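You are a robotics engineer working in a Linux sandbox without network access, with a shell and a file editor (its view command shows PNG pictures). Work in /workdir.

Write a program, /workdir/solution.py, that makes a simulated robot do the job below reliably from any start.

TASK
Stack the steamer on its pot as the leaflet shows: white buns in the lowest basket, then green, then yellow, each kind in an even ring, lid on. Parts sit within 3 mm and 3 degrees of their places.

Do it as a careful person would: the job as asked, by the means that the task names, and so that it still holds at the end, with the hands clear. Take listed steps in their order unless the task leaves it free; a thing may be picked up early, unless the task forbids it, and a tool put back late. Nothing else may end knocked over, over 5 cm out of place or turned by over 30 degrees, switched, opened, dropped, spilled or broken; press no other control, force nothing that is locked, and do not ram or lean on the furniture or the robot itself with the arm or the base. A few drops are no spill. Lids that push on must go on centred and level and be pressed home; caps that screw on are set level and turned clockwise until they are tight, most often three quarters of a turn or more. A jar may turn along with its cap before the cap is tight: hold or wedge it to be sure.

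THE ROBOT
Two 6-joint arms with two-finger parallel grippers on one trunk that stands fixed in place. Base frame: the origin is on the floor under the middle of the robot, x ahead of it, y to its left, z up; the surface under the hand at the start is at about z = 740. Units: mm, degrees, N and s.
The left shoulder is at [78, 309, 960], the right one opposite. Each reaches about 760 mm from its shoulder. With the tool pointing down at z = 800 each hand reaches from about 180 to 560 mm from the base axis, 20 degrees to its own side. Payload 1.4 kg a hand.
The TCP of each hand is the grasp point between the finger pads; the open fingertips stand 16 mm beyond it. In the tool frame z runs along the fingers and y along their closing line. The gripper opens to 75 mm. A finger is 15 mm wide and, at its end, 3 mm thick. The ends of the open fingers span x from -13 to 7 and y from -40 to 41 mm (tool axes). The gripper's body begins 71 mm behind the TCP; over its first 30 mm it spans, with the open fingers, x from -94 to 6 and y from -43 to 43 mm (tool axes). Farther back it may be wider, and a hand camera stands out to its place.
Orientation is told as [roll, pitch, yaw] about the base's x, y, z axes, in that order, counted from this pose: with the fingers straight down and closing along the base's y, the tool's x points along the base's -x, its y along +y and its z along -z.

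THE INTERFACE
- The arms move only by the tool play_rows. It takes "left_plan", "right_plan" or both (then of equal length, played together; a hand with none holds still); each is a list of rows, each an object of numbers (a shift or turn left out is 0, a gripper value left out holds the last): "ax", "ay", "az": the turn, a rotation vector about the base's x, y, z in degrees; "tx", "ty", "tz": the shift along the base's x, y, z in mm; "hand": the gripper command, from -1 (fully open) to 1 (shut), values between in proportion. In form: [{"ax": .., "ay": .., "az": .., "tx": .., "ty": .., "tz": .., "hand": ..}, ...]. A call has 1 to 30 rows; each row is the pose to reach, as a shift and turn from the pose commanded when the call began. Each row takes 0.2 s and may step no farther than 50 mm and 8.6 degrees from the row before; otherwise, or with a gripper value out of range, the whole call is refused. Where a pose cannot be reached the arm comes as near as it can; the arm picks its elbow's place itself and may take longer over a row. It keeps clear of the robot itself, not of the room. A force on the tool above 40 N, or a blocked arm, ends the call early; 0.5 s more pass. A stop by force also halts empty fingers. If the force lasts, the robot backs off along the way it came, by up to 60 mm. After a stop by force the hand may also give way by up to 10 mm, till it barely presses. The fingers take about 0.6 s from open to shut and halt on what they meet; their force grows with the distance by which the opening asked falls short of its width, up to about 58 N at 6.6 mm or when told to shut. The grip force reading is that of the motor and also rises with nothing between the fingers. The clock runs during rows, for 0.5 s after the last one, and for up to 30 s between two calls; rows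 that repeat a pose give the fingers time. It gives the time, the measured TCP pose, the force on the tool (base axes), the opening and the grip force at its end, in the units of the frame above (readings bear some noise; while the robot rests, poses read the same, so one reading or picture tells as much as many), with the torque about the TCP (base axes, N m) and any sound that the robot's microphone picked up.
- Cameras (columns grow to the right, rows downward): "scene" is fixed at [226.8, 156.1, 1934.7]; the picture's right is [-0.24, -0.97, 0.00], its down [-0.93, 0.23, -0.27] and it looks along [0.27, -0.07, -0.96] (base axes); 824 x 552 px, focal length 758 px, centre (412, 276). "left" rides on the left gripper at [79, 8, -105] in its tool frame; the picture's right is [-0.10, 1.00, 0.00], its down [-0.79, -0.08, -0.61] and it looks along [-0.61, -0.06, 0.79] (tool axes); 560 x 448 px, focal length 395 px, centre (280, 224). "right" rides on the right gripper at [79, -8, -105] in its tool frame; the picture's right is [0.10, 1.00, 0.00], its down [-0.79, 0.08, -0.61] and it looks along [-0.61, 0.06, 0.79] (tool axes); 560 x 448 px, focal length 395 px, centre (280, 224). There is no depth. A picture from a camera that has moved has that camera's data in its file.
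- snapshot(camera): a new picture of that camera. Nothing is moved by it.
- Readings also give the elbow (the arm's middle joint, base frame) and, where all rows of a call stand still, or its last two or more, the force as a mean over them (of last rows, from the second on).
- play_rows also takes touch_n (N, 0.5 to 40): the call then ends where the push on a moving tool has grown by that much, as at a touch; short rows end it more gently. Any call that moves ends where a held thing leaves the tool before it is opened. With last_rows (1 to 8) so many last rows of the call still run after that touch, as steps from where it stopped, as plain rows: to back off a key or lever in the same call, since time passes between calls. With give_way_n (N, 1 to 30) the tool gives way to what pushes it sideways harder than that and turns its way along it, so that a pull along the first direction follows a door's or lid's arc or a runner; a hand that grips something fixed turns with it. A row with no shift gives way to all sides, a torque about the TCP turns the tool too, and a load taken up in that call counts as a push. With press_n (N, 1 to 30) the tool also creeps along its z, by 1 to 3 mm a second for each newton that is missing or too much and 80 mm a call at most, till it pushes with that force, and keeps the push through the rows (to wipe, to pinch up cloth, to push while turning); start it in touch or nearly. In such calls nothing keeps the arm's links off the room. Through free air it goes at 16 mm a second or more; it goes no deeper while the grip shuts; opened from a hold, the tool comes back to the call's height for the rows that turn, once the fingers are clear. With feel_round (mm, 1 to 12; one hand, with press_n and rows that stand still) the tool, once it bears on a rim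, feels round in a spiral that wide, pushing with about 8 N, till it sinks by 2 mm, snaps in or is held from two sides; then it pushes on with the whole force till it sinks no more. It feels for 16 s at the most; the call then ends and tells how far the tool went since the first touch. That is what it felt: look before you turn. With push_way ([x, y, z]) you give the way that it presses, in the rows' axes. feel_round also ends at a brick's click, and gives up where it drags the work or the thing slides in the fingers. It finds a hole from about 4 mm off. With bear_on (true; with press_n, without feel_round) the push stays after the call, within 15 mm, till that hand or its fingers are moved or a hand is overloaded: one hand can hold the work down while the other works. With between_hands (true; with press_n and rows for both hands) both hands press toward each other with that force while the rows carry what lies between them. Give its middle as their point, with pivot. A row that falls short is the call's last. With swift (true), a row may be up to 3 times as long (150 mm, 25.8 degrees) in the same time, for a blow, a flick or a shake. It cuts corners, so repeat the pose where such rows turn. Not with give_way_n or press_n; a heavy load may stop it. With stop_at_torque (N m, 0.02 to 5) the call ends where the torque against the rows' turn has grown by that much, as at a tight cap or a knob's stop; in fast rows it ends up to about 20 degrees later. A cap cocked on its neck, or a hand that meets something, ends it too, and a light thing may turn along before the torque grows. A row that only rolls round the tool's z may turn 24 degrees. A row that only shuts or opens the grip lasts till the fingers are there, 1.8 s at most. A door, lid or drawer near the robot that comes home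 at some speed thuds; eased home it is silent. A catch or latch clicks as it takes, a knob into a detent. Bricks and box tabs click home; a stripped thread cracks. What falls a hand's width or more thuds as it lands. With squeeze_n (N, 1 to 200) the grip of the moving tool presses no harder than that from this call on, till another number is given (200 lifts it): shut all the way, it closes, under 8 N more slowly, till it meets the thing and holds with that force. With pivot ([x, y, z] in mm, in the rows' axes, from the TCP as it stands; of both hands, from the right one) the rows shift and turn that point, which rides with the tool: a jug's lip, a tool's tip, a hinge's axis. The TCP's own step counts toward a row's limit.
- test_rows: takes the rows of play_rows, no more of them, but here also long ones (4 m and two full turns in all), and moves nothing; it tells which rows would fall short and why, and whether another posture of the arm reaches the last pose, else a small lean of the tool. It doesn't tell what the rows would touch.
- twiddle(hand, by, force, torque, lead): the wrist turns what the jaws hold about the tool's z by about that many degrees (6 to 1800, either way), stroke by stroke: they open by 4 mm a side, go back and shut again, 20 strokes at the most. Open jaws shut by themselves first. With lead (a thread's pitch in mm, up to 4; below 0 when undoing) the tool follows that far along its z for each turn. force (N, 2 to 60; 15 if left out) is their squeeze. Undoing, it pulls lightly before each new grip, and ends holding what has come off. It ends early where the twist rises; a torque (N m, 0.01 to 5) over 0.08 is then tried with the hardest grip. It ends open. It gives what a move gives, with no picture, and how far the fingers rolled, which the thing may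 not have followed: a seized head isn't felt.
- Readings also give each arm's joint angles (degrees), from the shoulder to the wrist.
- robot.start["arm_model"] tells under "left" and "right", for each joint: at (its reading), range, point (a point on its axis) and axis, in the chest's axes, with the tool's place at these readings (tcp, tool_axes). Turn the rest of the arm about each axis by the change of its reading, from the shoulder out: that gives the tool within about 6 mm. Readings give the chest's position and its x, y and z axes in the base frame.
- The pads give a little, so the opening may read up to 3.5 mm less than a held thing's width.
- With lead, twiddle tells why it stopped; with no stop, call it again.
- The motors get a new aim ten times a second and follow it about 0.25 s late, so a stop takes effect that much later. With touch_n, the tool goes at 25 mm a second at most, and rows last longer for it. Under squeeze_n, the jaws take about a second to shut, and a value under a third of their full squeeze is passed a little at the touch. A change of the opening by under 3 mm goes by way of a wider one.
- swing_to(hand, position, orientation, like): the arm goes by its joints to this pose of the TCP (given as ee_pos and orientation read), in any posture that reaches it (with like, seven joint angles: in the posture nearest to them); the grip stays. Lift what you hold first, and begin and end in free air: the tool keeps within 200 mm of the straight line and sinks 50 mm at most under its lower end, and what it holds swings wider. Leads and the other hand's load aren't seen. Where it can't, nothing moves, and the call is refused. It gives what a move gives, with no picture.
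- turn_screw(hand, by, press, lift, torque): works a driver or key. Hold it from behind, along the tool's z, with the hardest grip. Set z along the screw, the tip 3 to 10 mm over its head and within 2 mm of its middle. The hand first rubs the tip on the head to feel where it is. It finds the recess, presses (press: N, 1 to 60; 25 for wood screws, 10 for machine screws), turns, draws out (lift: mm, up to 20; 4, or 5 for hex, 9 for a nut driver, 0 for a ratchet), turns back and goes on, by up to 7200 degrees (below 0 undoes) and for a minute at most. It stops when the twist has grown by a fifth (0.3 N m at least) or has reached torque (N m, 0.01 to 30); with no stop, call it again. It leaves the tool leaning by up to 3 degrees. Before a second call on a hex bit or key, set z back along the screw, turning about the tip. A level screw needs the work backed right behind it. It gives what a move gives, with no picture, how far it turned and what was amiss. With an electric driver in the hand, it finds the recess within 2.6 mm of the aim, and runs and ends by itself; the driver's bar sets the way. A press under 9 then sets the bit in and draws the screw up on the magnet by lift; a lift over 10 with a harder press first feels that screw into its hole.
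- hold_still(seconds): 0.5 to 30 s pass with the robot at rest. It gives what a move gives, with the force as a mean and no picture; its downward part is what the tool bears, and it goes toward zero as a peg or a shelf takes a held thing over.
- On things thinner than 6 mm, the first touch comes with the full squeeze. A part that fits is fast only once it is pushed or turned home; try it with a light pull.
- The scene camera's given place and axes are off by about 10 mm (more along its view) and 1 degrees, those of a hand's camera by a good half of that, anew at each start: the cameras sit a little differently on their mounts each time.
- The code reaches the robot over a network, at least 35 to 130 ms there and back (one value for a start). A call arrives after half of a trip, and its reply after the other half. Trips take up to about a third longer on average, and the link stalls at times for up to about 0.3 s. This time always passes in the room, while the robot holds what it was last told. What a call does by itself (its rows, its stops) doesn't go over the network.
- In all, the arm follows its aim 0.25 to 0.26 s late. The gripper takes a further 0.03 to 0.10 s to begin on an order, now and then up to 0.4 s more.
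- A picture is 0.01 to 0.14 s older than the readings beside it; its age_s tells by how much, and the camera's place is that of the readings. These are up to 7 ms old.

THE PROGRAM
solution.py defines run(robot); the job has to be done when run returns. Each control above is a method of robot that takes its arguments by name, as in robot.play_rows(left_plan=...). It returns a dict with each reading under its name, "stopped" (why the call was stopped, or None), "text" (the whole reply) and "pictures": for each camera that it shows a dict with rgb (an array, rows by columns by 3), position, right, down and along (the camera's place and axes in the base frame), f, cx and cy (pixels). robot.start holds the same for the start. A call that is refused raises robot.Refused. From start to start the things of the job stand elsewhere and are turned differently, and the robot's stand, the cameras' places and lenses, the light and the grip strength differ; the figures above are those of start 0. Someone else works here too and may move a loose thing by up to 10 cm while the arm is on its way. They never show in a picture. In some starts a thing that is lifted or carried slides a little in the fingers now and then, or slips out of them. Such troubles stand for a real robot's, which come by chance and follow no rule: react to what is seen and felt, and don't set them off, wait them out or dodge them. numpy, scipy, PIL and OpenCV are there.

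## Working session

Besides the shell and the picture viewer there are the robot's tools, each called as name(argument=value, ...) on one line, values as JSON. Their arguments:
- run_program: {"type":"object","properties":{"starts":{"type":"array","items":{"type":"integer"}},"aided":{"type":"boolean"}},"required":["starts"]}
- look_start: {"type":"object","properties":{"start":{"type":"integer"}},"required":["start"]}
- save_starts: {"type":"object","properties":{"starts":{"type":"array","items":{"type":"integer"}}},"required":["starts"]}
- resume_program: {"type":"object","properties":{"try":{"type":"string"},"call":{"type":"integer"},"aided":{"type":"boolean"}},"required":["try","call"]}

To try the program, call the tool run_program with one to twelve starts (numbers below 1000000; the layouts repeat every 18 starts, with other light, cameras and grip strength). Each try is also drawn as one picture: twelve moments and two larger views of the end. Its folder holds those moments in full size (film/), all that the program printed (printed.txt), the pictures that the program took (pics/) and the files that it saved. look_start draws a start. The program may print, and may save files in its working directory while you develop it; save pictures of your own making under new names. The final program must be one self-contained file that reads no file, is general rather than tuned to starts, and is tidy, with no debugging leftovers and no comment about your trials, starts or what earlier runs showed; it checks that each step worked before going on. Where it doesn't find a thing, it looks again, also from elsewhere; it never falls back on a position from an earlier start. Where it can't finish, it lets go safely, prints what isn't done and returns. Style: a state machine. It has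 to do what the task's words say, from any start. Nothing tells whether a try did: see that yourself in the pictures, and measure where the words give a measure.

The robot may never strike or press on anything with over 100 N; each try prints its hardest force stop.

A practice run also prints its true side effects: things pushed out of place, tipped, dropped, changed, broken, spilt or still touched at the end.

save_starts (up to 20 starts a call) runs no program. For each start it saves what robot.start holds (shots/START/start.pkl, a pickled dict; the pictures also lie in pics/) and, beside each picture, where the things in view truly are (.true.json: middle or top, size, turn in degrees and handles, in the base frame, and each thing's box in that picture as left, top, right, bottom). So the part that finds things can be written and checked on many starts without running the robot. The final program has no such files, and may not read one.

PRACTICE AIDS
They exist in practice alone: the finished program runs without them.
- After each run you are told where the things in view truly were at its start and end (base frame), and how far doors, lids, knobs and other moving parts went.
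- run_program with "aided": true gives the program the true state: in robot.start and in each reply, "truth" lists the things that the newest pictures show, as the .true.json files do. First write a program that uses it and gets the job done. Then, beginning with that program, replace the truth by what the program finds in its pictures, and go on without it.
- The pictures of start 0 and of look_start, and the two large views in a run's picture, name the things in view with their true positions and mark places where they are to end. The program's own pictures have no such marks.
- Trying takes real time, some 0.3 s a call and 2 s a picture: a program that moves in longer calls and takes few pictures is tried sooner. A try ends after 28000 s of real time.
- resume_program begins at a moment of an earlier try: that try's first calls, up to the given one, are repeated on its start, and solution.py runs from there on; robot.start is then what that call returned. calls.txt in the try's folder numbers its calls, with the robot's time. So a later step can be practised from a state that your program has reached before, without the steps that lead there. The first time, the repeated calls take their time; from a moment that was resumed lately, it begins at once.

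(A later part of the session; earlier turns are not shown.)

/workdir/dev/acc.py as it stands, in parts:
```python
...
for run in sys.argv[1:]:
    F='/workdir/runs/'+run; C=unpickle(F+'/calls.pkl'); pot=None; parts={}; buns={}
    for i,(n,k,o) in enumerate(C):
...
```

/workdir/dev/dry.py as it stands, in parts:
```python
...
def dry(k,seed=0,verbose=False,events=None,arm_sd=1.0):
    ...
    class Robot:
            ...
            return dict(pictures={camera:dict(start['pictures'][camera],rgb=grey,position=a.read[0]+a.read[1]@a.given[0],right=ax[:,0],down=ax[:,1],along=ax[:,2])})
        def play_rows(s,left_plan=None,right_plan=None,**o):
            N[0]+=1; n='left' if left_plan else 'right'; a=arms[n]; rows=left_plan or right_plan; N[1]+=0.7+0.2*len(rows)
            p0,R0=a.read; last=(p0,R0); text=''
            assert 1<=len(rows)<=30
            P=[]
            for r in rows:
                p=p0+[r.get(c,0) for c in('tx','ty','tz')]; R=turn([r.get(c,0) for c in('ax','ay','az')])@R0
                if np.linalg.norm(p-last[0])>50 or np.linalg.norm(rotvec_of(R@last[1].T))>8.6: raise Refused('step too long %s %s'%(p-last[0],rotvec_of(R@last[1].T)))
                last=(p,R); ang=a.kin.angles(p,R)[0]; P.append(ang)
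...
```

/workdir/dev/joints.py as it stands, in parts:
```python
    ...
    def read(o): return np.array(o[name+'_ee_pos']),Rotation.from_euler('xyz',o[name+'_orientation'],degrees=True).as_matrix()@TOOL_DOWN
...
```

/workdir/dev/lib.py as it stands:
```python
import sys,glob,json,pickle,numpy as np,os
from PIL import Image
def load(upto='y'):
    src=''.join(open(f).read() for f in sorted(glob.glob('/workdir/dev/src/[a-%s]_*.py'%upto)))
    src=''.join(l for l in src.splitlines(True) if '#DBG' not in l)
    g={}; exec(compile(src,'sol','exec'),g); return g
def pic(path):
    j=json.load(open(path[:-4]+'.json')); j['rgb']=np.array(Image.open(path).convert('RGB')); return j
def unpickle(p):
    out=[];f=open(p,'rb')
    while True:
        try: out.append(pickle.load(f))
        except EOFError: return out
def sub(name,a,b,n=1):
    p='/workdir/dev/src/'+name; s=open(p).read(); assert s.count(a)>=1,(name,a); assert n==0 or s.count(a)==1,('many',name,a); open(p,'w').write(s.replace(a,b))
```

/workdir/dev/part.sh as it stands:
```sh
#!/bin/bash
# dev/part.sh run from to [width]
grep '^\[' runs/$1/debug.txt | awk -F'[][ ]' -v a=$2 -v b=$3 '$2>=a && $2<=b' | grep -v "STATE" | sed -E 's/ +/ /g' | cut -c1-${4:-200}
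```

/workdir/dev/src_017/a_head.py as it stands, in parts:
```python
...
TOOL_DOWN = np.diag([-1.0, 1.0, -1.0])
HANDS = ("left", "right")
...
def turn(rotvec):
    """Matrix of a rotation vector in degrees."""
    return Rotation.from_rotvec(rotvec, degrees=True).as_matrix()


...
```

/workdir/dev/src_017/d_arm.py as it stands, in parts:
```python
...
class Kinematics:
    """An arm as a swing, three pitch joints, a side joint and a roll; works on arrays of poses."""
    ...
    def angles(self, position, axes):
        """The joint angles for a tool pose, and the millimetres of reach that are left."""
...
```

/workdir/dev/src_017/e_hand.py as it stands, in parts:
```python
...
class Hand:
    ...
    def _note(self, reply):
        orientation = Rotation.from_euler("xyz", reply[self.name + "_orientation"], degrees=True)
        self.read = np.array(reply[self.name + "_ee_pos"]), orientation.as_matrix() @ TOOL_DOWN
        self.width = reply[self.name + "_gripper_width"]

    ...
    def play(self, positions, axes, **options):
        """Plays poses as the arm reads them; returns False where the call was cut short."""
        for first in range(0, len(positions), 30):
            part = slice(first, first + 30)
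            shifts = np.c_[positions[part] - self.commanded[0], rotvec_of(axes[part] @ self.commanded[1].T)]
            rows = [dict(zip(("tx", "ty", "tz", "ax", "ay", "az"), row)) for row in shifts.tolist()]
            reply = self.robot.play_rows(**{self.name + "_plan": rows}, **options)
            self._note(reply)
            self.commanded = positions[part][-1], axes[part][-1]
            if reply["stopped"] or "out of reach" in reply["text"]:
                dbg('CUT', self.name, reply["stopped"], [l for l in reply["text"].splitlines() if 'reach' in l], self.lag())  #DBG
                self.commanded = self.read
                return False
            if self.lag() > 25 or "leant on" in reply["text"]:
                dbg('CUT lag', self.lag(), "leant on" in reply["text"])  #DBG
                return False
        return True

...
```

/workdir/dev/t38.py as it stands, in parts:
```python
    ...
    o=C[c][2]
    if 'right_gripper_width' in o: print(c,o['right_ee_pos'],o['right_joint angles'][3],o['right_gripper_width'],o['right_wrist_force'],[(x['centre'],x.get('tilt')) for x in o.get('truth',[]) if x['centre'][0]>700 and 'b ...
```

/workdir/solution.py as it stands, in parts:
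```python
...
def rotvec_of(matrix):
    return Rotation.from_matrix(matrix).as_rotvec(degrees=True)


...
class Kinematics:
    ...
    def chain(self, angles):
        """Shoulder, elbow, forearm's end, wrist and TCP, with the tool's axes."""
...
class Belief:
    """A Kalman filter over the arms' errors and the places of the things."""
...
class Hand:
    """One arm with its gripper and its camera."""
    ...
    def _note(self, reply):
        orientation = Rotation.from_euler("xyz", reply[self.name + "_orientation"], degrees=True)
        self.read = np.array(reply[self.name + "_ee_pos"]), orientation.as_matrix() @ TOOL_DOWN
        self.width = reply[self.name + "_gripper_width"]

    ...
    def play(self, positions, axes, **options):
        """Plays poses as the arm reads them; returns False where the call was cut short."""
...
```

View /tmp/m.png

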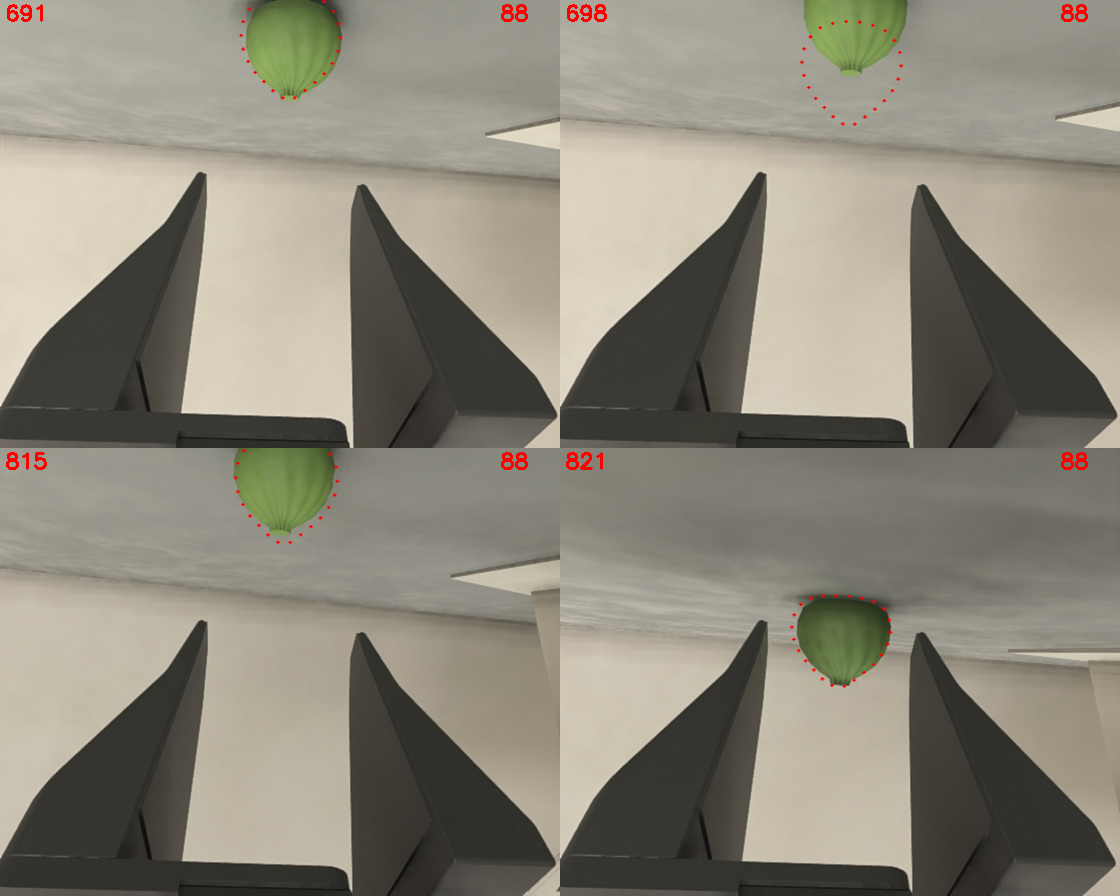

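```bash
cd /workdir/dev; cat > t85.py <<'EOF'
"""pose change without command against the elbow reading"""
from lib import *
rows=[]
for run in sorted(glob.glob('/workdir/runs/01[3567]_start*')):
    if not os.path.exists(run+'/calls.pkl'): continue
    C=unpickle(run+'/calls.pkl'); last=None
    for i,(n,k,o) in enumerate(C):
        if n!='play_rows': continue
        h='left' if 'left_plan' in k else 'right'; plan=k[h+'_plan']
        if last and 'hand' in plan[0]:
            a,b=np.array(last[h+'_joint angles']),np.array(o[h+'_joint angles'])
            rows.append((min(a[3],b[3]),max(a[3],b[3]),np.linalg.norm(np.subtract(last[h+'_ee_pos'],o[h+'_ee_pos'])),run[-11:],i,h,o[h+'_gripper_width']))
        last=o
rows.sort()
for r in rows[:45]: print('%.1f %.1f %.1f'%r[:3],*r[3:])
EOF
python3 t85.py
```

```text
15.9 16.3 12.3 017_start88 696 right 50.3
18.1 20.2 10.9 015_start46 881 left 29.7
18.4 24.1 2.1 017_start88 823 right 0.5
18.6 20.7 2.8 016_start70 478 right 31.0
20.3 20.3 0.5 013_start19 72 left 49.4
20.4 21.2 1.2 017_start88 699 right 75.0
21.1 21.3 2.1 013_start19 84 left 49.4
21.5 22.1 1.6 017_start92 345 left 30.5
21.7 24.5 1.6 015_start39 356 left 75.0
21.9 22.9 1.7 015_start48 1174 left 29.7
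21.9 24.8 4.1 015_start48 635 left 75.0
23.6 23.6 0.8 013_start19 81 left 49.4
23.8 24.5 4.1 013_start26 304 left 74.3
24.3 25.7 0.5 015_start38 495 left 30.8
24.4 24.5 0.3 013_start19 69 left 49.4
24.6 27.0 3.7 016_start67 171 left 31.8
24.8 25.0 1.8 017_start74 224 left 75.0
25.0 25.4 10.2 017_start74 221 left 0.0
25.5 25.5 7.8 013_start26 301 left 50.4
25.6 26.5 0.7 016_start67 542 left 29.6
26.3 26.3 0.3 013_start19 75 left 49.4
26.3 28.7 1.6 016_start65 83 left 31.7
26.5 26.5 1.1 015_start45 113 left 31.0
26.7 26.7 0.5 015_start38 178 left 50.9
27.0 27.9 9.9 015_start46 888 left 30.3
27.2 28.1 1.3 015_start38 181 left 74.8
27.3 27.6 3.1 015_start45 98 left 74.5
27.4 27.4 0.3 013_start19 78 left 49.4
27.8 27.9 2.1 016_start61 351 left 32.0
28.3 29.9 1.7 017_start92 253 left 32.1
28.5 28.6 0.5 017_start74 117 left 32.0
28.5 30.4 3.0 017_start79 149 left 31.5
28.9 29.5 1.5 015_start39 149 left 30.7
29.2 29.3 1.5 017_start74 250 left 31.6
29.2 29.8 1.8 015_start52 484 right 0.1
29.5 31.5 1.0 013_start19 95 left 32.0
30.7 30.7 0.8 013_start26 310 left 75.0
30.9 30.9 0.0 017_start92 97 left 75.1
30.9 30.9 0.1 017_start89 87 right 75.0
30.9 31.9 1.3 016_start70 77 left 32.0
30.9 32.1 1.9 016_start54 602 left 29.3
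31.1 32.3 7.8 017_start72 732 left 30.2
31.3 31.3 0.1 016_start66 664 right 39.5
31.6 31.7 0.2 015_start39 870 left 75.1
31.7 31.7 0.3 017_start92 87 right 75.0
```

```bash
cd /workdir/dev; cat > t86.py <<'EOF'
"""commanded against read joints: run hand from to"""
from lib import *
G=load(); globals().update(G)
np.set_printoptions(precision=1,suppress=True,linewidth=200)
def track(run,h):
    C=unpickle('/workdir/runs/'+run+'/calls.pkl'); s=C[0][2]; kin=Kinematics(s['arm_model'][h],np.array(s['chest position']))
    rd=lambda o:(np.array(o[h+'_ee_pos']),Rotation.from_euler('xyz',o[h+'_orientation'],degrees=True).as_matrix()@TOOL_DOWN)
    p,R=rd(s); out={}
    for i,(n,k,o) in enumerate(C):
        if n=='play_rows' and h+'_plan' in k:
            r=k[h+'_plan'][-1]; p=p+[r.get(c,0) for c in('tx','ty','tz')]; R=turn([r.get(c,0) for c in('ax','ay','az')])@R
            if o['stopped'] or 'out of reach' in o['text']: p,R=rd(o)
            out[i]=(o['t'],kin.angles(p,R),kin.angles(*rd(o)),np.array(o[h+'_joint angles'])[[0,1,3,4,5,6]],p-rd(o)[0],len(k[h+'_plan']),o)
    return out
if __name__=='__main__':
    run,h=sys.argv[1:3]; T=track(run,h)
    for a in sys.argv[3:]:
        lo,hi=map(int,a.split('-'))
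        for i in range(lo,hi+1):
            if i in T: t,c,r,j,lag,n,o=T[i]; print(i,t,n,'cmd',c[0][1:4],'%.1f'%c[1],'read',r[0][1:4],'%.1f'%r[1],'joints',j[1:4],'lag',lag)
EOF
python3 t86.py 017_start88 right 684-715 814-825
```

```text
688 1138.1 1 cmd [ 1.  85.9 96.1] 138.3 read [ 1.1 86.2 95.6] 139.2 joints [ 1.  99.9 81.9] lag [-0.7  0.3  1.7]
689 1144.7 30 cmd [82.5  9.9 37.1] 1.9 read [81.7  9.5 38.3] 1.8 joints [81.9 22.8 24.8] lag [ 0.2  0.2 -8.8]
690 1145.4 1 cmd [82.5  9.9 37.1] 1.9 read [81.8  9.6 38. ] 1.8 joints [81.9 23.2 24.3] lag [-0.2  0.2 -7.7]
692 1147.0 2 cmd [86.3  7.8 35.4] 1.2 read [86.4  6.8 37.6] 0.9 joints [86.6 20.1 24. ] lag [3.9 0.9 0.7]
693 1147.8 1 cmd [86.3 10.1 31.7] 2.0 read [84.5 12.4 29.9] 3.0 joints [84.6 26.1 16.2] lag [-2.7 -0.7 -8.9]
694 1148.8 2 cmd [90.1  4.6 35.7] 0.4 read [90.6  1.2 36.5] 0.0 joints [89.9 16.4 21.9] lag [ -8.2   1.6 -16.9]
695 1149.7 2 cmd [87.6  6.5 36.5] 0.8 read [87.8  2.3 38.1] 0.1 joints [87.7 16.3 24.2] lag [ -8.2  -0.4 -22.9]
696 1168.6 1 cmd [87.6  6.5 36.5] 0.8 read [87.9  4.1 37.2] 0.3 joints [88.9 15.9 24.5] lag [ -4.7  -0.6 -11.1]
697 1171.8 13 cmd [83.   8.8 37.6] 1.5 read [84.5  6.3 39.1] 0.8 joints [84.3 20.4 25.1] lag [0.6 0.6 2.8]
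699 1173.4 1 cmd [83.   8.8 37.6] 1.5 read [84.3  6.9 38.6] 0.9 joints [84.1 21.2 24.5] lag [0.6 0.6 4. ]
700 1176.7 13 cmd [59.6 29.9 59.3] 17.5 read [59.6 32.4 58.6] 20.5 joints [59.5 46.2 44.9] lag [ 7.6  2.  13.9]
702 1179.5 1 cmd [59.6 29.9 59.3] 17.5 read [59.3 30.6 59.1] 18.3 joints [59.3 44.4 45.3] lag [ 1.9 -1.1  1. ]
703 1182.5 12 cmd [82.7  7.9 38.5] 1.2 read [81.8  8.6 38.7] 1.5 joints [81.9 22.  25.2] lag [ 0.9 -3.  -5.1]
705 1184.2 2 cmd [86.1  6.9 36.4] 0.9 read [82.6 12.7 33.1] 3.2 joints [82.6 26.5 19.3] lag [-0.4 -3.3 -8.9]
706 1184.9 1 cmd [87.9  4.8 37. ] 0.4 read [84.9 10.4 34. ] 2.1 joints [84.6 24.6 20. ] lag [ 0.6 -3.2 -3.9]
707 1185.7 1 cmd [88.1  4.7 37. ] 0.4 read [85.8  8.7 34.8] 1.5 joints [85.7 22.6 21. ] lag [-0.1 -2.9 -4.6]
708 1186.4 1 cmd [88.9  5.5 35.4] 0.6 read [86.2 10.8 33.1] 2.3 joints [86.  24.9 19.1] lag [ 2.8 -1.8 -0.1]
709 1187.2 1 cmd [89.2  5.  35.5] 0.5 read [89.2  6.  35.8] 0.7 joints [89.3 19.5 22.2] lag [ 4.8 -1.1  7.8]
710 1188.0 1 cmd [87.7  7.7 33.2] 1.2 read [85.2 11.8 30.9] 2.7 joints [85.  25.9 16.9] lag [-0.4 -3.2 -6.3]
711 1188.9 1 cmd [89.4  5.1 35. ] 0.5 read [88.   8.6 33.6] 1.5 joints [88.1 22.  20. ] lag [ 3.4 -0.9  4.2]
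712 1189.7 1 cmd [88.7  6.  34.3] 0.7 read [89.3  4.9 34.9] 0.5 joints [89.6 18.1 21.4] lag [ 0.3 -1.5  1. ]
713 1190.5 1 cmd [87.3  9.  32.9] 1.6 read [88.9  5.3 35. ] 0.5 joints [88.6 19.5 21. ] lag [-1.1 -1.1 -2.2]
714 1191.2 1 cmd [86.5 11.2 31.7] 2.4 read [84.7 13.6 29.5] 3.7 joints [84.9 27.1 15.9] lag [-3.6 -1.2 -8.9]
715 1192.2 2 cmd [84.4 11.9 33. ] 2.8 read [84.5 12.4 32.4] 3.0 joints [84.4 26.5 18.5] lag [ 0.8 -2.1  3.4]
814 1420.4 12 cmd [82.9  9.1 37.1] 1.6 read [81.5 10.6 35.7] 2.2 joints [81.8 23.8 22.2] lag [-3.3 -2.3 -9.8]
816 1421.8 2 cmd [86.4  7.  36.8] 1.0 read [83.7 12.  34.1] 2.8 joints [83.7 25.8 20.3] lag [ 0.8 -2.1 -3.4]
817 1422.5 1 cmd [89.1  4.3 36.4] 0.4 read [86.9  8.7 33.4] 1.5 joints [87.  22.2 19.8] lag [-1.1 -0.9 -2. ]
818 1423.3 1 cmd [88.8  6.6 34.5] 0.9 read [88.9  6.4 34.6] 0.8 joints [89. 20. 21.] lag [-0.4 -0.1 -0.6]
819 1424.1 1 cmd [87.5  9.3 32.7] 1.7 read [88.   8.8 32.9] 1.5 joints [88.  22.6 19.1] lag [0.6 0.3 3.1]
820 1424.8 1 cmd [86.9 10.1 32.1] 2.0 read [88.1  7.8 33.4] 1.2 joints [88.3 21.1 19.9] lag [-0.2  0.5  1.6]
822 1425.7 1 cmd [89.9  4.2 34.8] 0.3 read [86.6 10.6 31.2] 2.2 joints [86.7 24.1 17.5] lag [ 0.  -0.2 -3.7]
823 1429.3 1 cmd [89.9  4.2 34.8] 0.3 read [89.3  4.4 34.8] 0.4 joints [89.2 18.4 21. ] lag [-1.2  0.  -5.4]
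824 1430.4 3 cmd [85.7  5.  38.3] 0.5 read [86.3  5.3 38.3] 0.6 joints [86.1 19.4 24.3] lag [ 3.2 -0.5 10.1]
825 1431.2 1 cmd [85.6  4.9 38.4] 0.5 read [84.8  7.6 37. ] 1.1 joints [85.2 20.5 23.7] lag [ 2.2 -0.3  5.8]
```

```bash
cd /workdir/dev; cat > t87.py <<'EOF'
from t86 import *
for run in sorted(glob.glob('/workdir/runs/01[67]_start*')):
    s=run[-11:]
    for h in HANDS:
        T=track(run[-11:],h); L=np.array([np.r_[i,abs(v[4]).max(),v[1][1]] for i,v in T.items() if v[5]>5])
        cuts=[i for i,v in T.items() if v[6]['stopped'] or 'out of reach' in v[6]['text']]
        s+=' | %s n %d >8: %d >12: %s cuts %s'%(h,len(L),(L[:,1]>8).sum(),[(int(a),int(b),int(c)) for a,b,c in L[L[:,1]>12][:4]],cuts[:3])
    print(s)
EOF
python3 t87.py | cut -c1-230
```

```text
016_start54 | left n 89 >8: 0 >12: [] cuts [] | right n 24 >8: 2 >12: [(415, 13, 18)] cuts []
016_start55 | left n 91 >8: 0 >12: [] cuts [] | right n 11 >8: 0 >12: [] cuts []
016_start57 | left n 88 >8: 0 >12: [] cuts [] | right n 28 >8: 0 >12: [] cuts []
016_start59 | left n 100 >8: 0 >12: [] cuts [] | right n 50 >8: 0 >12: [] cuts []
016_start60 | left n 81 >8: 2 >12: [] cuts [] | right n 38 >8: 0 >12: [] cuts []
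016_start61 | left n 94 >8: 0 >12: [] cuts [] | right n 15 >8: 0 >12: [] cuts []
016_start62 | left n 84 >8: 0 >12: [] cuts [] | right n 22 >8: 0 >12: [] cuts []
016_start65 | left n 78 >8: 0 >12: [] cuts [] | right n 13 >8: 0 >12: [] cuts []
016_start66 | left n 96 >8: 0 >12: [] cuts [700] | right n 31 >8: 0 >12: [] cuts []
016_start67 | left n 88 >8: 0 >12: [] cuts [] | right n 33 >8: 0 >12: [] cuts []
016_start69 | left n 97 >8: 1 >12: [] cuts [] | right n 15 >8: 0 >12: [] cuts []
016_start70 | left n 180 >8: 1 >12: [] cuts [] | right n 54 >8: 2 >12: [] cuts []
017_start72 | left n 101 >8: 0 >12: [] cuts [] | right n 18 >8: 0 >12: [] cuts []
017_start74 | left n 91 >8: 0 >12: [] cuts [] | right n 6 >8: 0 >12: [] cuts []
017_start75 | left n 139 >8: 0 >12: [] cuts [] | right n 30 >8: 0 >12: [] cuts []
017_start76 | left n 99 >8: 0 >12: [] cuts [632] | right n 44 >8: 0 >12: [] cuts []
017_start79 | left n 112 >8: 0 >12: [] cuts [] | right n 15 >8: 0 >12: [] cuts []
017_start80 | left n 99 >8: 0 >12: [] cuts [] | right n 15 >8: 0 >12: [] cuts []
017_start81 | left n 92 >8: 0 >12: [] cuts [] | right n 18 >8: 0 >12: [] cuts []
017_start82 | left n 101 >8: 0 >12: [] cuts [] | right n 36 >8: 0 >12: [] cuts []
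017_start86 | left n 102 >8: 1 >12: [] cuts [] | right n 32 >8: 0 >12: [] cuts []
017_start88 | left n 134 >8: 0 >12: [] cuts [] | right n 58 >8: 3 >12: [(700, 13, 17)] cuts []
017_start89 | left n 111 >8: 1 >12: [] cuts [382] | right n 31 >8: 0 >12: [] cuts []
017_start92 | left n 107 >8: 1 >12: [] cuts [] | right n 37 >8: 0 >12: [] cuts []
```

```bash
cd /workdir; dev/part.sh 017_start74 212 226 190 | head -30; echo; dev/part.sh 017_start89 372 384 190 | head -30; echo;  dev/part.sh 017_start72 384 398 190 | head -30; echo; dev/part.sh 017_start76 630 636 190 | head
```

```text
[213 354 77] look left [706. 15. 809.] (-36 57 0) jump [-0.1 -0.7 0.3] [-0.1 0. -0. ] w
[214 356 77] slide [ 0.7 1.5 -22.1] [0. 0.2 0.2] err [ 0.1 -0.7 1.8] lag [ 0.4 1. -5.8]
[215 357 77] slide [ -0.2 0.7 -15.9] [0.2 0.4 0.1] err [ 0.5 -1.4 -4.1] lag [-0.1 2.4 -1.7]
[216 358 77] slide [-0.6 1.4 -3.9] [-0.1 -0.3 0. ] err [ 0.5 1. -1.4] lag [-0.5 1.4 -0.3]
[217 359 77] slide [-0.3 -0.7 1. ] [-0.1 -0.3 -0.1] err [-1.3 1.2 -6.1] lag [0.9 0.5 5.4]
[218 359 77] slide [ 0.9 -0.8 4.3] [-0.1 -0.3 -0.1] err [-0.7 1. -2. ] lag [ 1.3 -0.1 5.6]
[219 360 78] slide [ 0.5 -0.7 1.4] [-0.1 -0.2 -0.1] err [0.4 0.2 1.4] lag [ 0.6 -0. 3.6]
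[219 360 78] before grip [707.7 16.9 766.2] (-36 57 0) w 50.7 0.1 F [-2.6, 1.1, 0.9] lag [ 0.6 -0. 3.6] [0.4 0.2 1.4]
[220 360 78] between [ 0. 0.8 -0.1] 0.88 1.0 True
[221 364 78] gripped [711.4 14.9 775.4] (-37 58 1) w 0.0 0.0 F [-10.3, 3.8, 4.0] lag [-3.2 2. -5.7] ('held', [711.4, 15.1, 753.1])
[222 365 78] slide [ 0.2 0. 40. ] [-0. -0. -0.] err [ -4.5 2. -15.4] lag [ 1.4 -0. 9.8]
[222 365 78] TROUBLE the part is not in the hand 
[223 366 78] slide [ 0.1 0. 15. ] [-0. -0. -0.] err [ 1.1 -0.2 3.5] lag [0.3 0.2 6.3]
[226 372 81] look left [454. 217. 967.] (-70 -8 12) jump [ 0.1 0.4 -0. ] [ 0.1 -0. 0.1] bgyygggwwww
[226 372 81] truth ('b', [473.0, 234.0, 862.0, -92.0], [1.3, -4.0, -0.4], -0.7) ('w', [483.0, 197.0, 832.0, -18.0], [1.0, -4.6, -0.3]) ('w', [442.0, 213.0, 832.0, 7.0], [0.5, -4.2, -0.0]) ('

[374 661 156] look left [ 443. 248. 1000.] (70 -8 -12) jump [-0.4 -0.2 0. ] [ 0.1 -0. -0.1] bbgg
[374 661 156] truth ('b', [463.0, 239.0, 909.0, -90.0], [5.2, -4.0, -0.5], -1.2) ('g', [430.0, 264.0, 879.0, 78.0], [6.0, -3.6, -0.4]) ('g', [432.0, 219.0, 879.0, -10.0], [5.8, -3.9, -0.6])
[374 661 156] CHECK green [[-1.6, 1.9, 0.1], [1.0, 1.5, -0.1]]
[374 661 156] pot basket 2 expected [-0.2 0.9 -1. ] found [-0.2 1.1 -0.8] yaw -1.2
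[374 661 158] CHOSEN left green [436. 260.4 878.6] tool (-48 10 -7) goal [437.6 258.5 878.5] None
[377 671 159] look left [438. 264. 940.] (-48 10 -7) jump [ 0.2 0.7 -0.2] [0.1 0. 0.1] bgyygg
[377 671 159] truth ('b', [463.0, 239.0, 909.0, -90.0], [5.2, -4.0, -0.6], -1.2) ('g', [430.0, 264.0, 879.0, 78.0], [6.1, -3.7, -0.2]) ('g', [432.0, 219.0, 879.0, -10.0], [5.6, -3.9, -0.5])
[378 673 159] slide [ -1.8 -2. -25.8] [-0.3 -0.4 -0.3] err [-0.4 -1.5 -1.2] lag [-1.1 0.3 2.3]
[379 674 159] slide [ 0.4 1.5 -16.5] [-0.2 0. 0.2] err [ 1. -0.9 5. ] lag [-2.2 1.2 -2.7]
[380 675 159] slide [ -1.1 0.8 -12.9] [0.2 0.7 0.1] err [-0. 0.7 0. ] lag [-2.1 0.5 -2.7]
[380 675 159] before grip [435.8 263.1 888.6] (-48 10 -7) w 42.1 0.2 F [-1.7, 0.4, 0.9] lag [-2.1 0.5 -2.7] [-0. 0.7 0. ]
[381 676 159] gripped [435.7 263.1 886.8] (-48 10 -7) w 31.8 10.1 F [0.2, -1.1, -0.1] lag [-2. 0.6 -0.9] ('held', [435.9, 260.2, 878.8])
[382 679 159] CUT left stopped in row 4 (left hand): the held thing left the tool; the commanded pose is now the measured one [] 3.2371217528853595
[382 679 159] slide [ 0.3 0. 53. ] [0. 0. 0.] err [-2. -0.4 -4. ] lag [0. 0. 0.]
[382 679 159] TROUBLE the part is not in the hand 
[383 679 159] slide [ 0.1 0. 15. ] [-0. 0. 0.] err [ 0.4 -0.2 0.1] lag [-0.4 0.2 -0.1]

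[384 643 118] route score -5.5
[387 653 119] look left [ 340. -317. 807.] (-59 53 -1) jump [ 0.1 -0.2 0.4] [-0. -0.1 -0. ] ggw
[388 655 119] slide [ 0.6 2.6 -24. ] [ 0.5 -0.1 -0.1] err [-0.4 1. -2.8] lag [ 0.9 1.3 -4.6]
[389 656 119] slide [ 0.2 -1.2 -13.1] [-0.2 0.1 0.1] err [-0.4 1.4 -2.9] lag [ 1.3 -0.1 -1.7]
[390 656 119] slide [ 0.3 -1.5 -5. ] [-0.6 -0. 0.1] err [-0.7 -1. 2.3] lag [ 1.9 1. -4. ]
[391 657 119] slide [ 0.4 0.7 -1.6] [-0. 0. 0.1] err [ 0.7 -1. 0.2] lag [ 1. 1.6 -3.5]
[392 658 119] slide [-0.5 0.7 -0.1] [0.1 0.1 0. ] err [ 0.8 -1.6 1. ] lag [ 0.3 2.9 -4.4]
[393 659 119] slide [-0.6 1.1 -0.7] [0.2 0.1 0.1] err [-0.4 1.3 -4.5] lag [1.1 1.1 0.4]
[394 660 119] slide [ 0.4 -0.9 3.2] [-0.2 -0.1 -0.1] err [ 1.2 0.1 -0.7] lag [-0.2 1.4 -0.2]
[395 660 119] slide [-0.8 -0.1 0.5] [ 0.1 -0.1 -0. ] err [ 0.2 0.4 -2. ] lag [-0. 1. 1.5]
[396 661 119] slide [-0.1 -0.3 1.4] [ 0.1 -0.1 -0. ] err [ 0.5 1.5 -2.7] lag [-0.4 -0.3 3.6]
[397 662 119] slide [-0.3 -1. 1.9] [-0.1 -0.2 -0. ] err [-1.1 1.7 -3.6] lag [ 0.9 -1.4 6.5]
[397 662 119] before grip [ 340.3 -312.7 755.7] (-60 53 0) w 49.7 0.0 F [-1.4, 2.7, 0.2] lag [ 0.9 -1.4 6.5] [-1.1 1.7 -3.6]
[397 662 119] TROUBLE the hand does not get to the part 
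[398 663 119] slide [ 0.2 0.2 15. ] [ 0. -0. -0.] err [-0.2 -1.6 2.5] lag [1. 0.1 4. ]
[398 663 120] CHOSEN left green [ 343.6 -318.1 753. ] tool (-102 53 7) goal [527.6 171.9 878.4] None

[630 1091 185] gripped [ 476.4 -197.5 763.9] (-30 50 -0) w 29.8 8.2 F [0.0, 0.9, 0.9] lag [-1.2 0.8 -2.5] ('held', [479.9, -199.5, 757.1])
[631 1092 185] slide [ 0.1 0.5 40.1] [-0. -0. -0.] err [ -2.5 2.9 -10. ] lag [ 1.3 -1.9 7.7]
[631 1092 185] set-down yaw 318.0 clear 6.8 tool (-72 50 -0)
[632 1094 185] CUT left stopped in row 8 (left hand): the held thing left the tool; the commanded pose is now the measured one [] 204.02550073513314
[633 1096 185] TROUBLE the arm was stopped on its way 
[634 1097 185] slide [ 0. 0.2 15. ] [-0. -0. -0.] err [ -2.4 2.6 -12.6] lag [ 1.8 -2.7 9.2]
```

```bash
cd /workdir; cat dev/build.py; cat > dev/x_far.py <<'EOF'

def run(robot):
    np.set_printoptions(precision=1,suppress=True,linewidth=200)
    b=Belief(); h=Hand(robot,'right',b); kin=h.kinematics; f=open('far.txt','w')
    def show(tag,o=None):
        if o: h._note(o)
        print(tag,'cmd',kin.angles(*h.commanded)[0][1:4],'read',h.angles[1:4],'lag',h.commanded[0]-h.read[0],rotvec_of(h.commanded[1]@h.read[1].T)[1].round(1),file=f,flush=True)
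    def wait(n):
        for _ in range(n): show('   .',robot.hold_still(seconds=0.5))
    def q(bend,drop): return np.array([8,80+drop-bend/2,bend,127-(80+drop+bend/2),0,0.])
    def go(a,n=1):
        a0=kin.angles(*h.commanded)[0]; P,A=kin.chain(np.linspace(a0,a,n+1)[1:]); h.play(P[:,-1],A)
    go(q(40,-12),28); go(q(40,0),6); show('far')
    for bend in (20,14,10,7):
        go(q(bend,0),6); show('to bend %d'%bend); wait(4)
        go(q(bend,2),2); show(' down 2'); wait(3)
        go(q(bend,3),1); show(' down 3'); wait(2)
        go(q(bend,2.7),1); show(' up .3'); wait(2)
        go(q(bend,2.0),1); show(' up 1'); wait(2)
        go(q(bend+3,2.0),1); show(' bend+3'); wait(4)
        go(q(bend,2.0),1); show(' bend-3'); wait(4)
    go(q(40,-12),10)
EOF
python3 - <<'EOF'
import glob
src=''.join(open(f).read() for f in sorted(glob.glob('/workdir/dev/src/[a-e]_*.py')))
src=''.join(l for l in src.splitlines(True) if '#DBG' not in l)
open('/workdir/solution.py','w').write(src+open('/workdir/dev/x_far.py').read())
EOF
```

```text
import sys,glob,os
os.chdir('/workdir')
final='final' in sys.argv
src=''.join(open(f).read() for f in sorted(glob.glob('dev/src/[a-y]_*.py')))
if final: src=''.join(l for l in src.splitlines(True) if '#DBG' not in l)
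else:
    src+=open('dev/src/z_dev.py').read()
    for a in sys.argv[1:]: src+='\n'+open(a).read()
open('solution.py','w').write(src);compile(src,'solution.py','exec');print(len(src.splitlines()),'lines')
```

run_program(starts=[88], aided=true)

```text
start 88: the program ran to its end; ended at 125 s after 115 calls; force stops 0; side effects: none; picture: runs/018_start88/film.png
truly, at the start (base frame, mm): steamer pot middle [513.0, 90.0, 777.0], turned -90.0 degrees; bamboo basket middle [384.0, 291.0, 771.0], turned -89.0 degrees; pork bun middle [435.0, -129.0, 758.0], turned -42.0 degrees; pork bun middle [341.0, -361.0, 754.0], turned -142.0 degrees; pork bun middle [506.0, -100.0, 758.0], turned -113.0 degrees; pork bun middle [444.0, -281.0, 758.0], turned -91.0 degrees; pork bun middle [649.0, -90.0, 754.0], turned 169.0 degrees; bamboo basket middle [383.0, 457.0, 771.0], turned -64.0 degrees; spinach bun middle [328.0, 83.0, 754.0], turned -56.0 degrees; spinach bun middle [541.0, -452.0, 754.0], turned 148.0 degrees; spinach bun middle [387.0, -278.0, 758.0], turned 44.0 degrees; spinach bun middle [752.0, -192.0, 754.0], turned -45.0 degrees; spinach bun middle [561.0, -54.0, 758.0], turned -87.0 degrees; bamboo basket middle [550.0, 293.0, 771.0], turned -39.0 degrees; open dumpling middle [651.0, -327.0, 755.0], turned -126.0 degrees; open dumpling middle [545.0, -212.0, 759.0], turned -65.0 degrees
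truly, at the end (base frame, mm): steamer pot middle [513.0, 90.0, 777.0], turned -90.0 degrees; bamboo basket middle [384.0, 291.0, 771.0], turned -89.0 degrees; pork bun middle [435.0, -129.0, 758.0], turned -42.0 degrees; pork bun middle [506.0, -100.0, 758.0], turned -113.0 degrees; pork bun middle [444.0, -281.0, 758.0], turned -91.0 degrees; pork bun middle [649.0, -90.0, 754.0], turned 169.0 degrees; bamboo basket middle [383.0, 457.0, 771.0], turned -64.0 degrees; spinach bun middle [328.0, 83.0, 754.0], turned -56.0 degrees; spinach bun middle [387.0, -278.0, 758.0], turned 44.0 degrees; spinach bun middle [752.0, -192.0, 754.0], turned -45.0 degrees; spinach bun middle [561.0, -54.0, 758.0], turned -87.0 degrees; bamboo basket middle [550.0, 293.0, 771.0], turned -39.0 degrees; open dumpling middle [651.0, -327.0, 755.0], turned -126.0 degrees; open dumpling middle [545.0, -212.0, 759.0], turned -65.0 degrees; open dumpling middle [298.0, -84.0, 755.0], turned -27.0 degrees; open dumpling middle [463.0, -193.0, 759.0], turned -40.0 degrees
```

```bash
cd /workdir; sed 's/cmd //; s/read //; s/lag //' runs/018_start88/far.txt | awk '{ if ($1==".") {sub(/^ *\. \[[^]]*\]/,"      ."); } print }' | cut -c1-100
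```

```text
far [60. 40. 27.] [59.3 40.6 26.9] [ 0.9  0.7 -4.2] 0.2
to bend 20 [70. 20. 37.] [68.8 21.8 36.1] [ 1.   0.5 -3.5] 0.3
      . [68.8 21.8 36.1] [ 1.1  0.1 -3.6] 0.3
      . [68.8 21.8 36.1] [ 1.1  0.1 -3.5] 0.3
      . [68.8 21.8 36.1] [ 1.1  0.1 -3.5] 0.3
      . [68.8 21.9 36.1] [ 1.1  0.1 -3.4] 0.3
 down 2 [72. 20. 35.] [70.9 21.5 34.6] [ 1.4  2.1 -3. ] -0.0
      . [70.9 21.5 34.5] [ 1.4  0.1 -3.4] 0.1
      . [70.9 21.5 34.5] [ 1.4  0.1 -3.3] 0.1
      . [70.9 21.5 34.5] [ 1.4  0.1 -3.3] 0.1
 down 3 [73. 20. 34.] [71.6 22.1 33.1] [ 1.5  0.4 -3.8] 0.2
      . [71.6 22.  33.2] [ 1.5  0.4 -4. ] 0.2
      . [71.6 22.1 33.1] [ 1.5  0.4 -3.9] 0.2
 up .3 [72.7 20.  34.3] [71.9 21.4 33.5] [ 0.6  0.5 -1.7] 0.2
      . [71.8 21.6 33.4] [ 0.7  0.4 -1.3] 0.2
      . [71.8 21.6 33.4] [ 0.7  0.4 -1.3] 0.2
 up 1 [72. 20. 35.] [72.2 20.5 34.7] [1.  0.6 5.1] -0.4
      . [72.2 20.3 34.8] [1.  0.3 4.8] -0.4
      . [72.1 20.8 34.5] [1.  0.2 4.7] -0.3
 bend+3 [70.5 23.  33.5] [71.  23.  33.5] [ 1.  -0.3  6.1] -0.5
      . [71.  23.2 33.4] [ 1.1 -0.2  6.4] -0.5
      . [71.  23.2 33.4] [ 1.1 -0.2  6.4] -0.5
      . [71.  23.1 33.4] [ 1.1 -0.2  6.3] -0.5
      . [71.  23.1 33.4] [ 1.1 -0.2  6.3] -0.5
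 bend-3 [72. 20. 35.] [71.6 20.9 34.6] [ 1.3 -0.3  1.6] -0.2
      . [71.8 20.5 34.9] [1. 0. 1.] -0.2
      . [71.8 20.5 34.9] [1. 0. 1.] -0.2
      . [71.6 20.9 34.6] [1.  0.  0.9] -0.1
      . [71.7 20.8 34.6] [0.9 0.  0.9] -0.1
to bend 14 [73. 14. 40.] [73.5 14.3 39.6] [0.2 0.1 6.1] -0.3
      . [73.8 13.7 40. ] [0.2 0.1 6.3] -0.4
      . [73.8 13.7 40. ] [0.2 0.1 6.3] -0.4
      . [73.8 13.7 40. ] [0.2 0.1 6.3] -0.4
      . [73.8 13.7 40. ] [0.2 0.1 6.3] -0.4
 down 2 [75. 14. 38.] [74.6 14.  37.9] [-0.8 -1.7 -5. ] 0.5
      . [74.6 13.8 38.1] [-1.  -0.4 -5.5] 0.5
      . [74.6 13.8 38.1] [-1.  -0.4 -5.5] 0.5
      . [74.6 13.8 38. ] [-1.  -0.4 -5.4] 0.5
 down 3 [76. 14. 37.] [75.  15.3 36.6] [ 0.7  1.2 -3.3] 0.1
      . [75.  15.3 36.6] [ 0.9 -0.1 -3.6] 0.1
      . [75.  15.3 36.6] [ 0.9 -0.1 -3.6] 0.1
 up .3 [75.7 14.  37.3] [75.1 15.1 36.7] [ 0.4 -0.4 -0.7] 0.1
      . [75.2 14.8 36.9] [ 0.3 -0.5 -1.1] 0.1
      . [75.2 14.8 36.9] [ 0.3 -0.5 -1.1] 0.1
 up 1 [75. 14. 38.] [75.7 13.2 38.3] [-0.2 -1.6  2.5] -0.1
      . [75.9 13.1 38.2] [-0.3 -0.3  4.2] -0.2
      . [75.9 13.1 38.3] [-0.3 -0.3  4.1] -0.2
 bend+3 [73.5 17.  36.5] [73.8 16.8 36.5] [ 0.2 -1.7  2.2] -0.1
      . [73.7 17.6 36.3] [ 1.8 -0.5  6.1] -0.6
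      . [73.6 17.9 36. ] [ 1.7 -0.5  6. ] -0.5
      . [73.6 17.7 36.1] [ 1.6 -0.5  5.8] -0.5
      . [73.7 17.6 36.2] [ 1.5 -0.5  5.6] -0.5
 bend-3 [75. 14. 38.] [74.7 13.9 37.9] [-1.1 -0.7 -4.2] 0.5
      . [74.7 13.9 37.9] [-1.1 -0.7 -4.4] 0.5
      . [74.7 13.9 37.9] [-1.1 -0.7 -4.3] 0.5
      . [74.7 13.9 37.9] [-1.1 -0.7 -4.2] 0.5
      . [74.6 14.1 37.7] [-1.  -0.7 -4.1] 0.5
to bend 10 [75. 10. 42.] [76.7  7.5 43.4] [ 0.7 -0.6  6.5] -0.7
      . [76.5  7.6 43.2] [-0.5 -0.8  3. ] -0.2
      . [76.9  6.6 43.8] [-0.4 -0.8  3. ] -0.3
      . [76.9  6.7 43.7] [-0.4 -0.8  3.1] -0.3
      . [76.9  6.8 43.7] [-0.4 -0.8  3.2] -0.3
 down 2 [77. 10. 40.] [74.9 13.3 38.7] [ 1.8 -0.  -4.1] 0.1
      . [75.6 12.2 38.8] [ 0.1  0.1 -3.8] 0.4
      . [75.6 12.2 38.8] [ 0.1  0.1 -3.8] 0.4
      . [75.6 12.2 38.8] [ 0.1  0.1 -3.7] 0.4
 down 3 [78. 10. 39.] [77.3 10.6 39.1] [ 0.7  0.3 -3.7] -0.0
      . [77.2 10.8 39. ] [ 0.8  0.1 -3.4] -0.0
      . [77.2 10.9 38.9] [ 0.8  0.1 -3.3] -0.0
 up .3 [77.7 10.  39.3] [77.1 11.1 38.7] [ 0.2  0.2 -1. ] 0.1
      . [77.1 11.2 38.7] [ 0.2  0.2 -0.8] 0.1
      . [77.1 11.2 38.7] [ 0.2  0.2 -0.8] 0.1
 up 1 [77. 10. 40.] [76.4 11.8 39.1] [ 1.4 -0.1  3.5] -0.3
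      . [76.2 12.3 38.8] [ 1.3 -0.1  3.2] -0.2
      . [76.2 12.3 38.8] [ 1.3 -0.1  3.2] -0.2
 bend+3 [75.5 13.  38.5] [75.1 14.2 37.5] [-0.1 -1.   1.1] 0.2
      . [75.2 14.5 37.6] [ 1.2 -0.1  4.8] -0.3
      . [75.2 14.4 37.6] [ 1.2 -0.1  4.7] -0.3
      . [74.9 15.  37.2] [ 1.2 -0.1  4.6] -0.2
      . [75.  14.8 37.3] [ 1.1 -0.1  4.5] -0.2
 bend-3 [77. 10. 40.] [77.   9.9 40.2] [ 0.1 -0.2 -0.8] -0.0
      . [77.1  9.6 40.4] [ 0.3 -0.3 -0.4] -0.1
      . [77.   9.9 40.2] [ 0.4 -0.3 -0.3] -0.1
      . [76.7 10.5 39.9] [ 0.7 -0.4 -0.4] -0.1
      . [76.9  9.9 40.3] [ 0.8 -0.4 -0.3] -0.2
to bend 7 [76.5  7.  43.5] [75.6 10.2 41.5] [0.9 0.5 7.1] -0.3
      . [75.3 10.9 41.1] [1.1 0.5 7.6] -0.3
      . [75.5 10.6 41.2] [1.  0.5 7.5] -0.3
      . [75.5 10.6 41.3] [1.  0.5 7.4] -0.3
      . [75.5 10.6 41.2] [1.  0.6 7.4] -0.3
 down 2 [78.5  7.  41.5] [78.5  5.7 42.6] [ 0.  -0.5 -6.6] 0.2
      . [78.7  5.2 42.9] [-0.1 -0.4 -6.8] 0.2
      . [78.7  5.2 42.9] [-0.1 -0.4 -6.7] 0.2
      . [78.4  5.8 42.6] [ 0.  -0.4 -6.5] 0.2
 down 3 [79.5  7.  40.5] [79.6  6.7 41.1] [ 1.3 -0.1  0.4] -0.4
      . [79.6  6.5 41.3] [ 1.3 -0.1  0.1] -0.4
      . [79.6  6.5 41.3] [ 1.3 -0.1  0.1] -0.4
 up .3 [79.2  7.  40.8] [79.4  6.8 41.2] [ 1.2 -0.5  2.2] -0.4
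      . [79.5  6.7 41.2] [ 1.1 -0.2  2.3] -0.4
      . [79.5  6.6 41.3] [ 1.1 -0.2  2.2] -0.4
 up 1 [78.5  7.  41.5] [78.8  6.2 41.7] [-1.   1.4 -0.9] 0.2
      . [79.1  5.5 42.1] [-1.2  0.3 -2.1] 0.3
      . [79.1  5.5 42.1] [-1.2  0.3 -2.1] 0.3
 bend+3 [77. 10. 40.] [77.6  8.9 40.4] [-0.9  1.   0.1] 0.1
      . [76.9 11.  39.7] [1.8 0.2 5.3] -0.6
      . [77.  10.7 39.9] [1.7 0.2 5.1] -0.6
      . [77.2 10.4 40.1] [1.6 0.2 4.9] -0.6
      . [77.  10.8 39.7] [1.4 0.3 4.8] -0.5
 bend-3 [78.5  7.  41.5] [79.2  5.8 42.2] [0.1 0.6 1.5] -0.2
      . [79.5  4.8 42.7] [-0.5  0.3 -0.5] -0.0
      . [79.3  5.4 42.4] [-0.4  0.3 -0.4] -0.0
      . [79.2  5.5 42.3] [-0.4  0.3 -0.2] -0.0
      . [79.2  5.6 42.2] [-0.4  0.4 -0.1] -0.0
```

```bash
cd /workdir; for s in 79 75 89 80 86; do echo == $s; grep -hE "pot lid|CHECK lid|truth \('l'|seated|pressed" runs/017_start$s/debug.txt | tail -22 | grep -E "pot lid|CHECK lid|truth" | sed -E 's/^\[([0-9]+) [0-9]+ [0-9]+\] */\1 /' | cut -c1-150 | tail -13; done
```

```text
== 79
856 pot lid 3 expected [-0.3 -0.5  1.7] found [1.9 0.4 1.8] yaw 1.7
856 CHECK lid 1 [ 0.2  1.  -0.1] pot [1.5 0.1 0.1] True [0. 0. 1.]
891 pot lid 3 expected [1.1 1.2 1.7] found None yaw 1.2
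893 pot lid 3 expected [1.4 1.9 1.7] found [ 4.3 -0.8  1.8] yaw 1.0
893 CHECK lid 2 [-1.4 -1.4 -0.6] pot [ 3.7 -0.3  0.8] True [0. 0. 1.]
928 pot lid 3 expected [0.4 0.5 1.7] found None yaw 1.3
930 pot lid 3 expected [0.9 1.2 1.7] found [ 5.6 -0.3  1.8] yaw 1.1
930 CHECK lid 2 [-0.9 -0.7  0.1] pot [ 4.6 -0.1  0.7] True [0. 0. 1.]
963 pot lid 3 expected [0.1 0.2 1.7] found None yaw 1.5
965 pot lid 3 expected [0.4 0.9 1.7] found None yaw 1.3
967 pot lid 3 expected [0.3 1.  1.7] found None yaw 1.3
967 CHECK lid 3 [-0.3 -0.5  0. ] pot [0.3 1.  0.4] False [0. 0. 1.]
== 75
1159 CHECK lid 1 [-2.  -1.9 -1. ] pot [ 1.6 -1.2  0.8] True [0. 0. 1.]
1190 pot lid 3 expected [1.3 0.7 0.8] found [ 2.3 -2.5  1.1] yaw 0.8
1190 CHECK lid 1 [-1.2 -1.  -0.2] pot [ 2.1 -1.9  0.2] True [0. 0. 1.]
1231 pot lid 3 expected [0.9 0.7 0.9] found None yaw 0.6
1233 pot lid 3 expected [0.9 0.7 0.9] found None yaw 0.6
1235 pot lid 3 expected [0.8 0.7 0.9] found [ 3.2 -2.8  1.3] yaw 0.6
1235 CHECK lid 3 [-0.6 -1.   0.2] pot [ 2.7 -2.1  0.6] True [0. 0. 1.]
1269 pot lid 3 expected [ 0.1 -0.8  0.9] found [ 2.2 -4.3  1.2] yaw 1.3
1269 CHECK lid 1 [ 0.   0.6 -0.1] pot [ 1.7 -3.6 -0.2] True [0. 0. 1.]
1302 pot lid 3 expected [0.7 0.7 0.9] found None yaw 0.9
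1304 pot lid 3 expected [0.5 0.2 0.9] found None yaw 0.9
1306 pot lid 3 expected [0.5 0.1 0.9] found None yaw 0.9
1306 CHECK lid 3 [-0.4 -0.3 -1.3] pot [ 0.5  0.1 -0. ] False [0. 0. 1.]
== 89
721 pot lid 3 expected [-1.3  1.5 -0.7] found None yaw -1.1
723 pot lid 3 expected [-1.3  1.9 -0.7] found [ 1.   1.6 -0.8] yaw -1.3
723 CHECK lid 2 [ 1.3 -1.9  0.4] pot [0.5 1.7 0.5] True [0. 0. 1.]
756 pot lid 3 expected [ 0.1  0.3 -0.7] found [ 2.7 -1.7 -0.9] yaw -0.7
756 CHECK lid 1 [-0.1 -0.3 -0. ] pot [ 2.2 -1.2 -0.1] True [0. 0. 1.]
793 pot lid 3 expected [ 1.1 -0.4 -0.7] found [ 3.1 -1.7 -0.9] yaw -0.8
793 CHECK lid 1 [-1.1  0.4  0.4] pot [ 2.7 -1.4 -0.1] True [0. 0. 1.]
826 pot lid 3 expected [ 0.5 -0.7 -0.7] found [ 2.7 -2.2 -1. ] yaw -0.8
826 CHECK lid 1 [-0.5  0.7  0.1] pot [ 2.3 -1.9 -0.1] True [0. 0. 1.]
860 pot lid 3 expected [ 0.4  1.2 -0.7] found None yaw -0.6
862 pot lid 3 expected [ 0.4  0.9 -0.7] found None yaw -0.7
864 pot lid 3 expected [ 0.   0.9 -0.7] found None yaw -0.6
864 CHECK lid 3 [-0.  -0.9 -0. ] pot [ 0.   0.9 -0.1] False [0. 0. 1.]
== 80
699 pot lid 3 expected [-0.6 -0.3  1.5] found [ 2.9 -0.2  1.5] yaw 1.7
699 CHECK lid 1 [0.6 0.3 0.1] pot [ 2.2 -0.3 -0.2] True [0. 0. 1.]
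731 pot lid 3 expected [0.6 1.3 1.5] found [ 3.2 -1.3  1.5] yaw 0.9
731 CHECK lid 1 [-0.6 -1.3  0.6] pot [ 2.7 -0.9  0.6] True [0. 0. 1.]
760 pot lid 3 expected [-0.2  1.   1.5] found [ 2.8 -1.9  1.6] yaw 1.2
760 CHECK lid 1 [ 0.2 -1.   0.6] pot [ 2.2 -1.4  0.4] True [0. 0. 1.]
809 pot lid 3 expected [0.1 1.3 1.5] found [ 2.1 -2.2  1.7] yaw 1.2
809 CHECK lid 1 [-0.1 -1.3  0.4] pot [ 1.7 -1.6  0.4] True [0. 0. 1.]
== 86
729 pot lid 3 expected [1.2 1.8 1. ] found None yaw 0.6
731 pot lid 3 expected [1.  1.3 1. ] found [ 1.7 -2.2  1.3] yaw 0.6
731 CHECK lid 2 [-1.3 -1.3 -0.6] pot [ 1.6 -1.5  0.6] True [0. 0. 1.]
763 pot lid 3 expected [0.4 1.1 1. ] found [ 3.  -2.1  1.3] yaw 0.6
763 CHECK lid 1 [-0.7 -1.1  0.2] pot [ 2.5 -1.5  0.7] True [0. 0. 1.]
800 pot lid 3 expected [-0.1 -0.3  1. ] found None yaw 0.9
802 pot lid 3 expected [-0.4 -0.8  1. ] found [-0.6 -2.7  1.2] yaw 0.9
802 CHECK lid 2 [ 0.2  0.8 -0. ] pot [-0.6 -2.3  0.2] True [0. 0. 1.]
834 pot lid 3 expected [-0.5  2.1  1. ] found None yaw 0.7
836 pot lid 3 expected [-1.   1.6  1. ] found [ 0.5 -2.3  1.4] yaw 0.7
836 CHECK lid 2 [ 0.7 -1.6 -0.5] pot [ 0.2 -1.5  0.6] True [0. 0. 1.]
```

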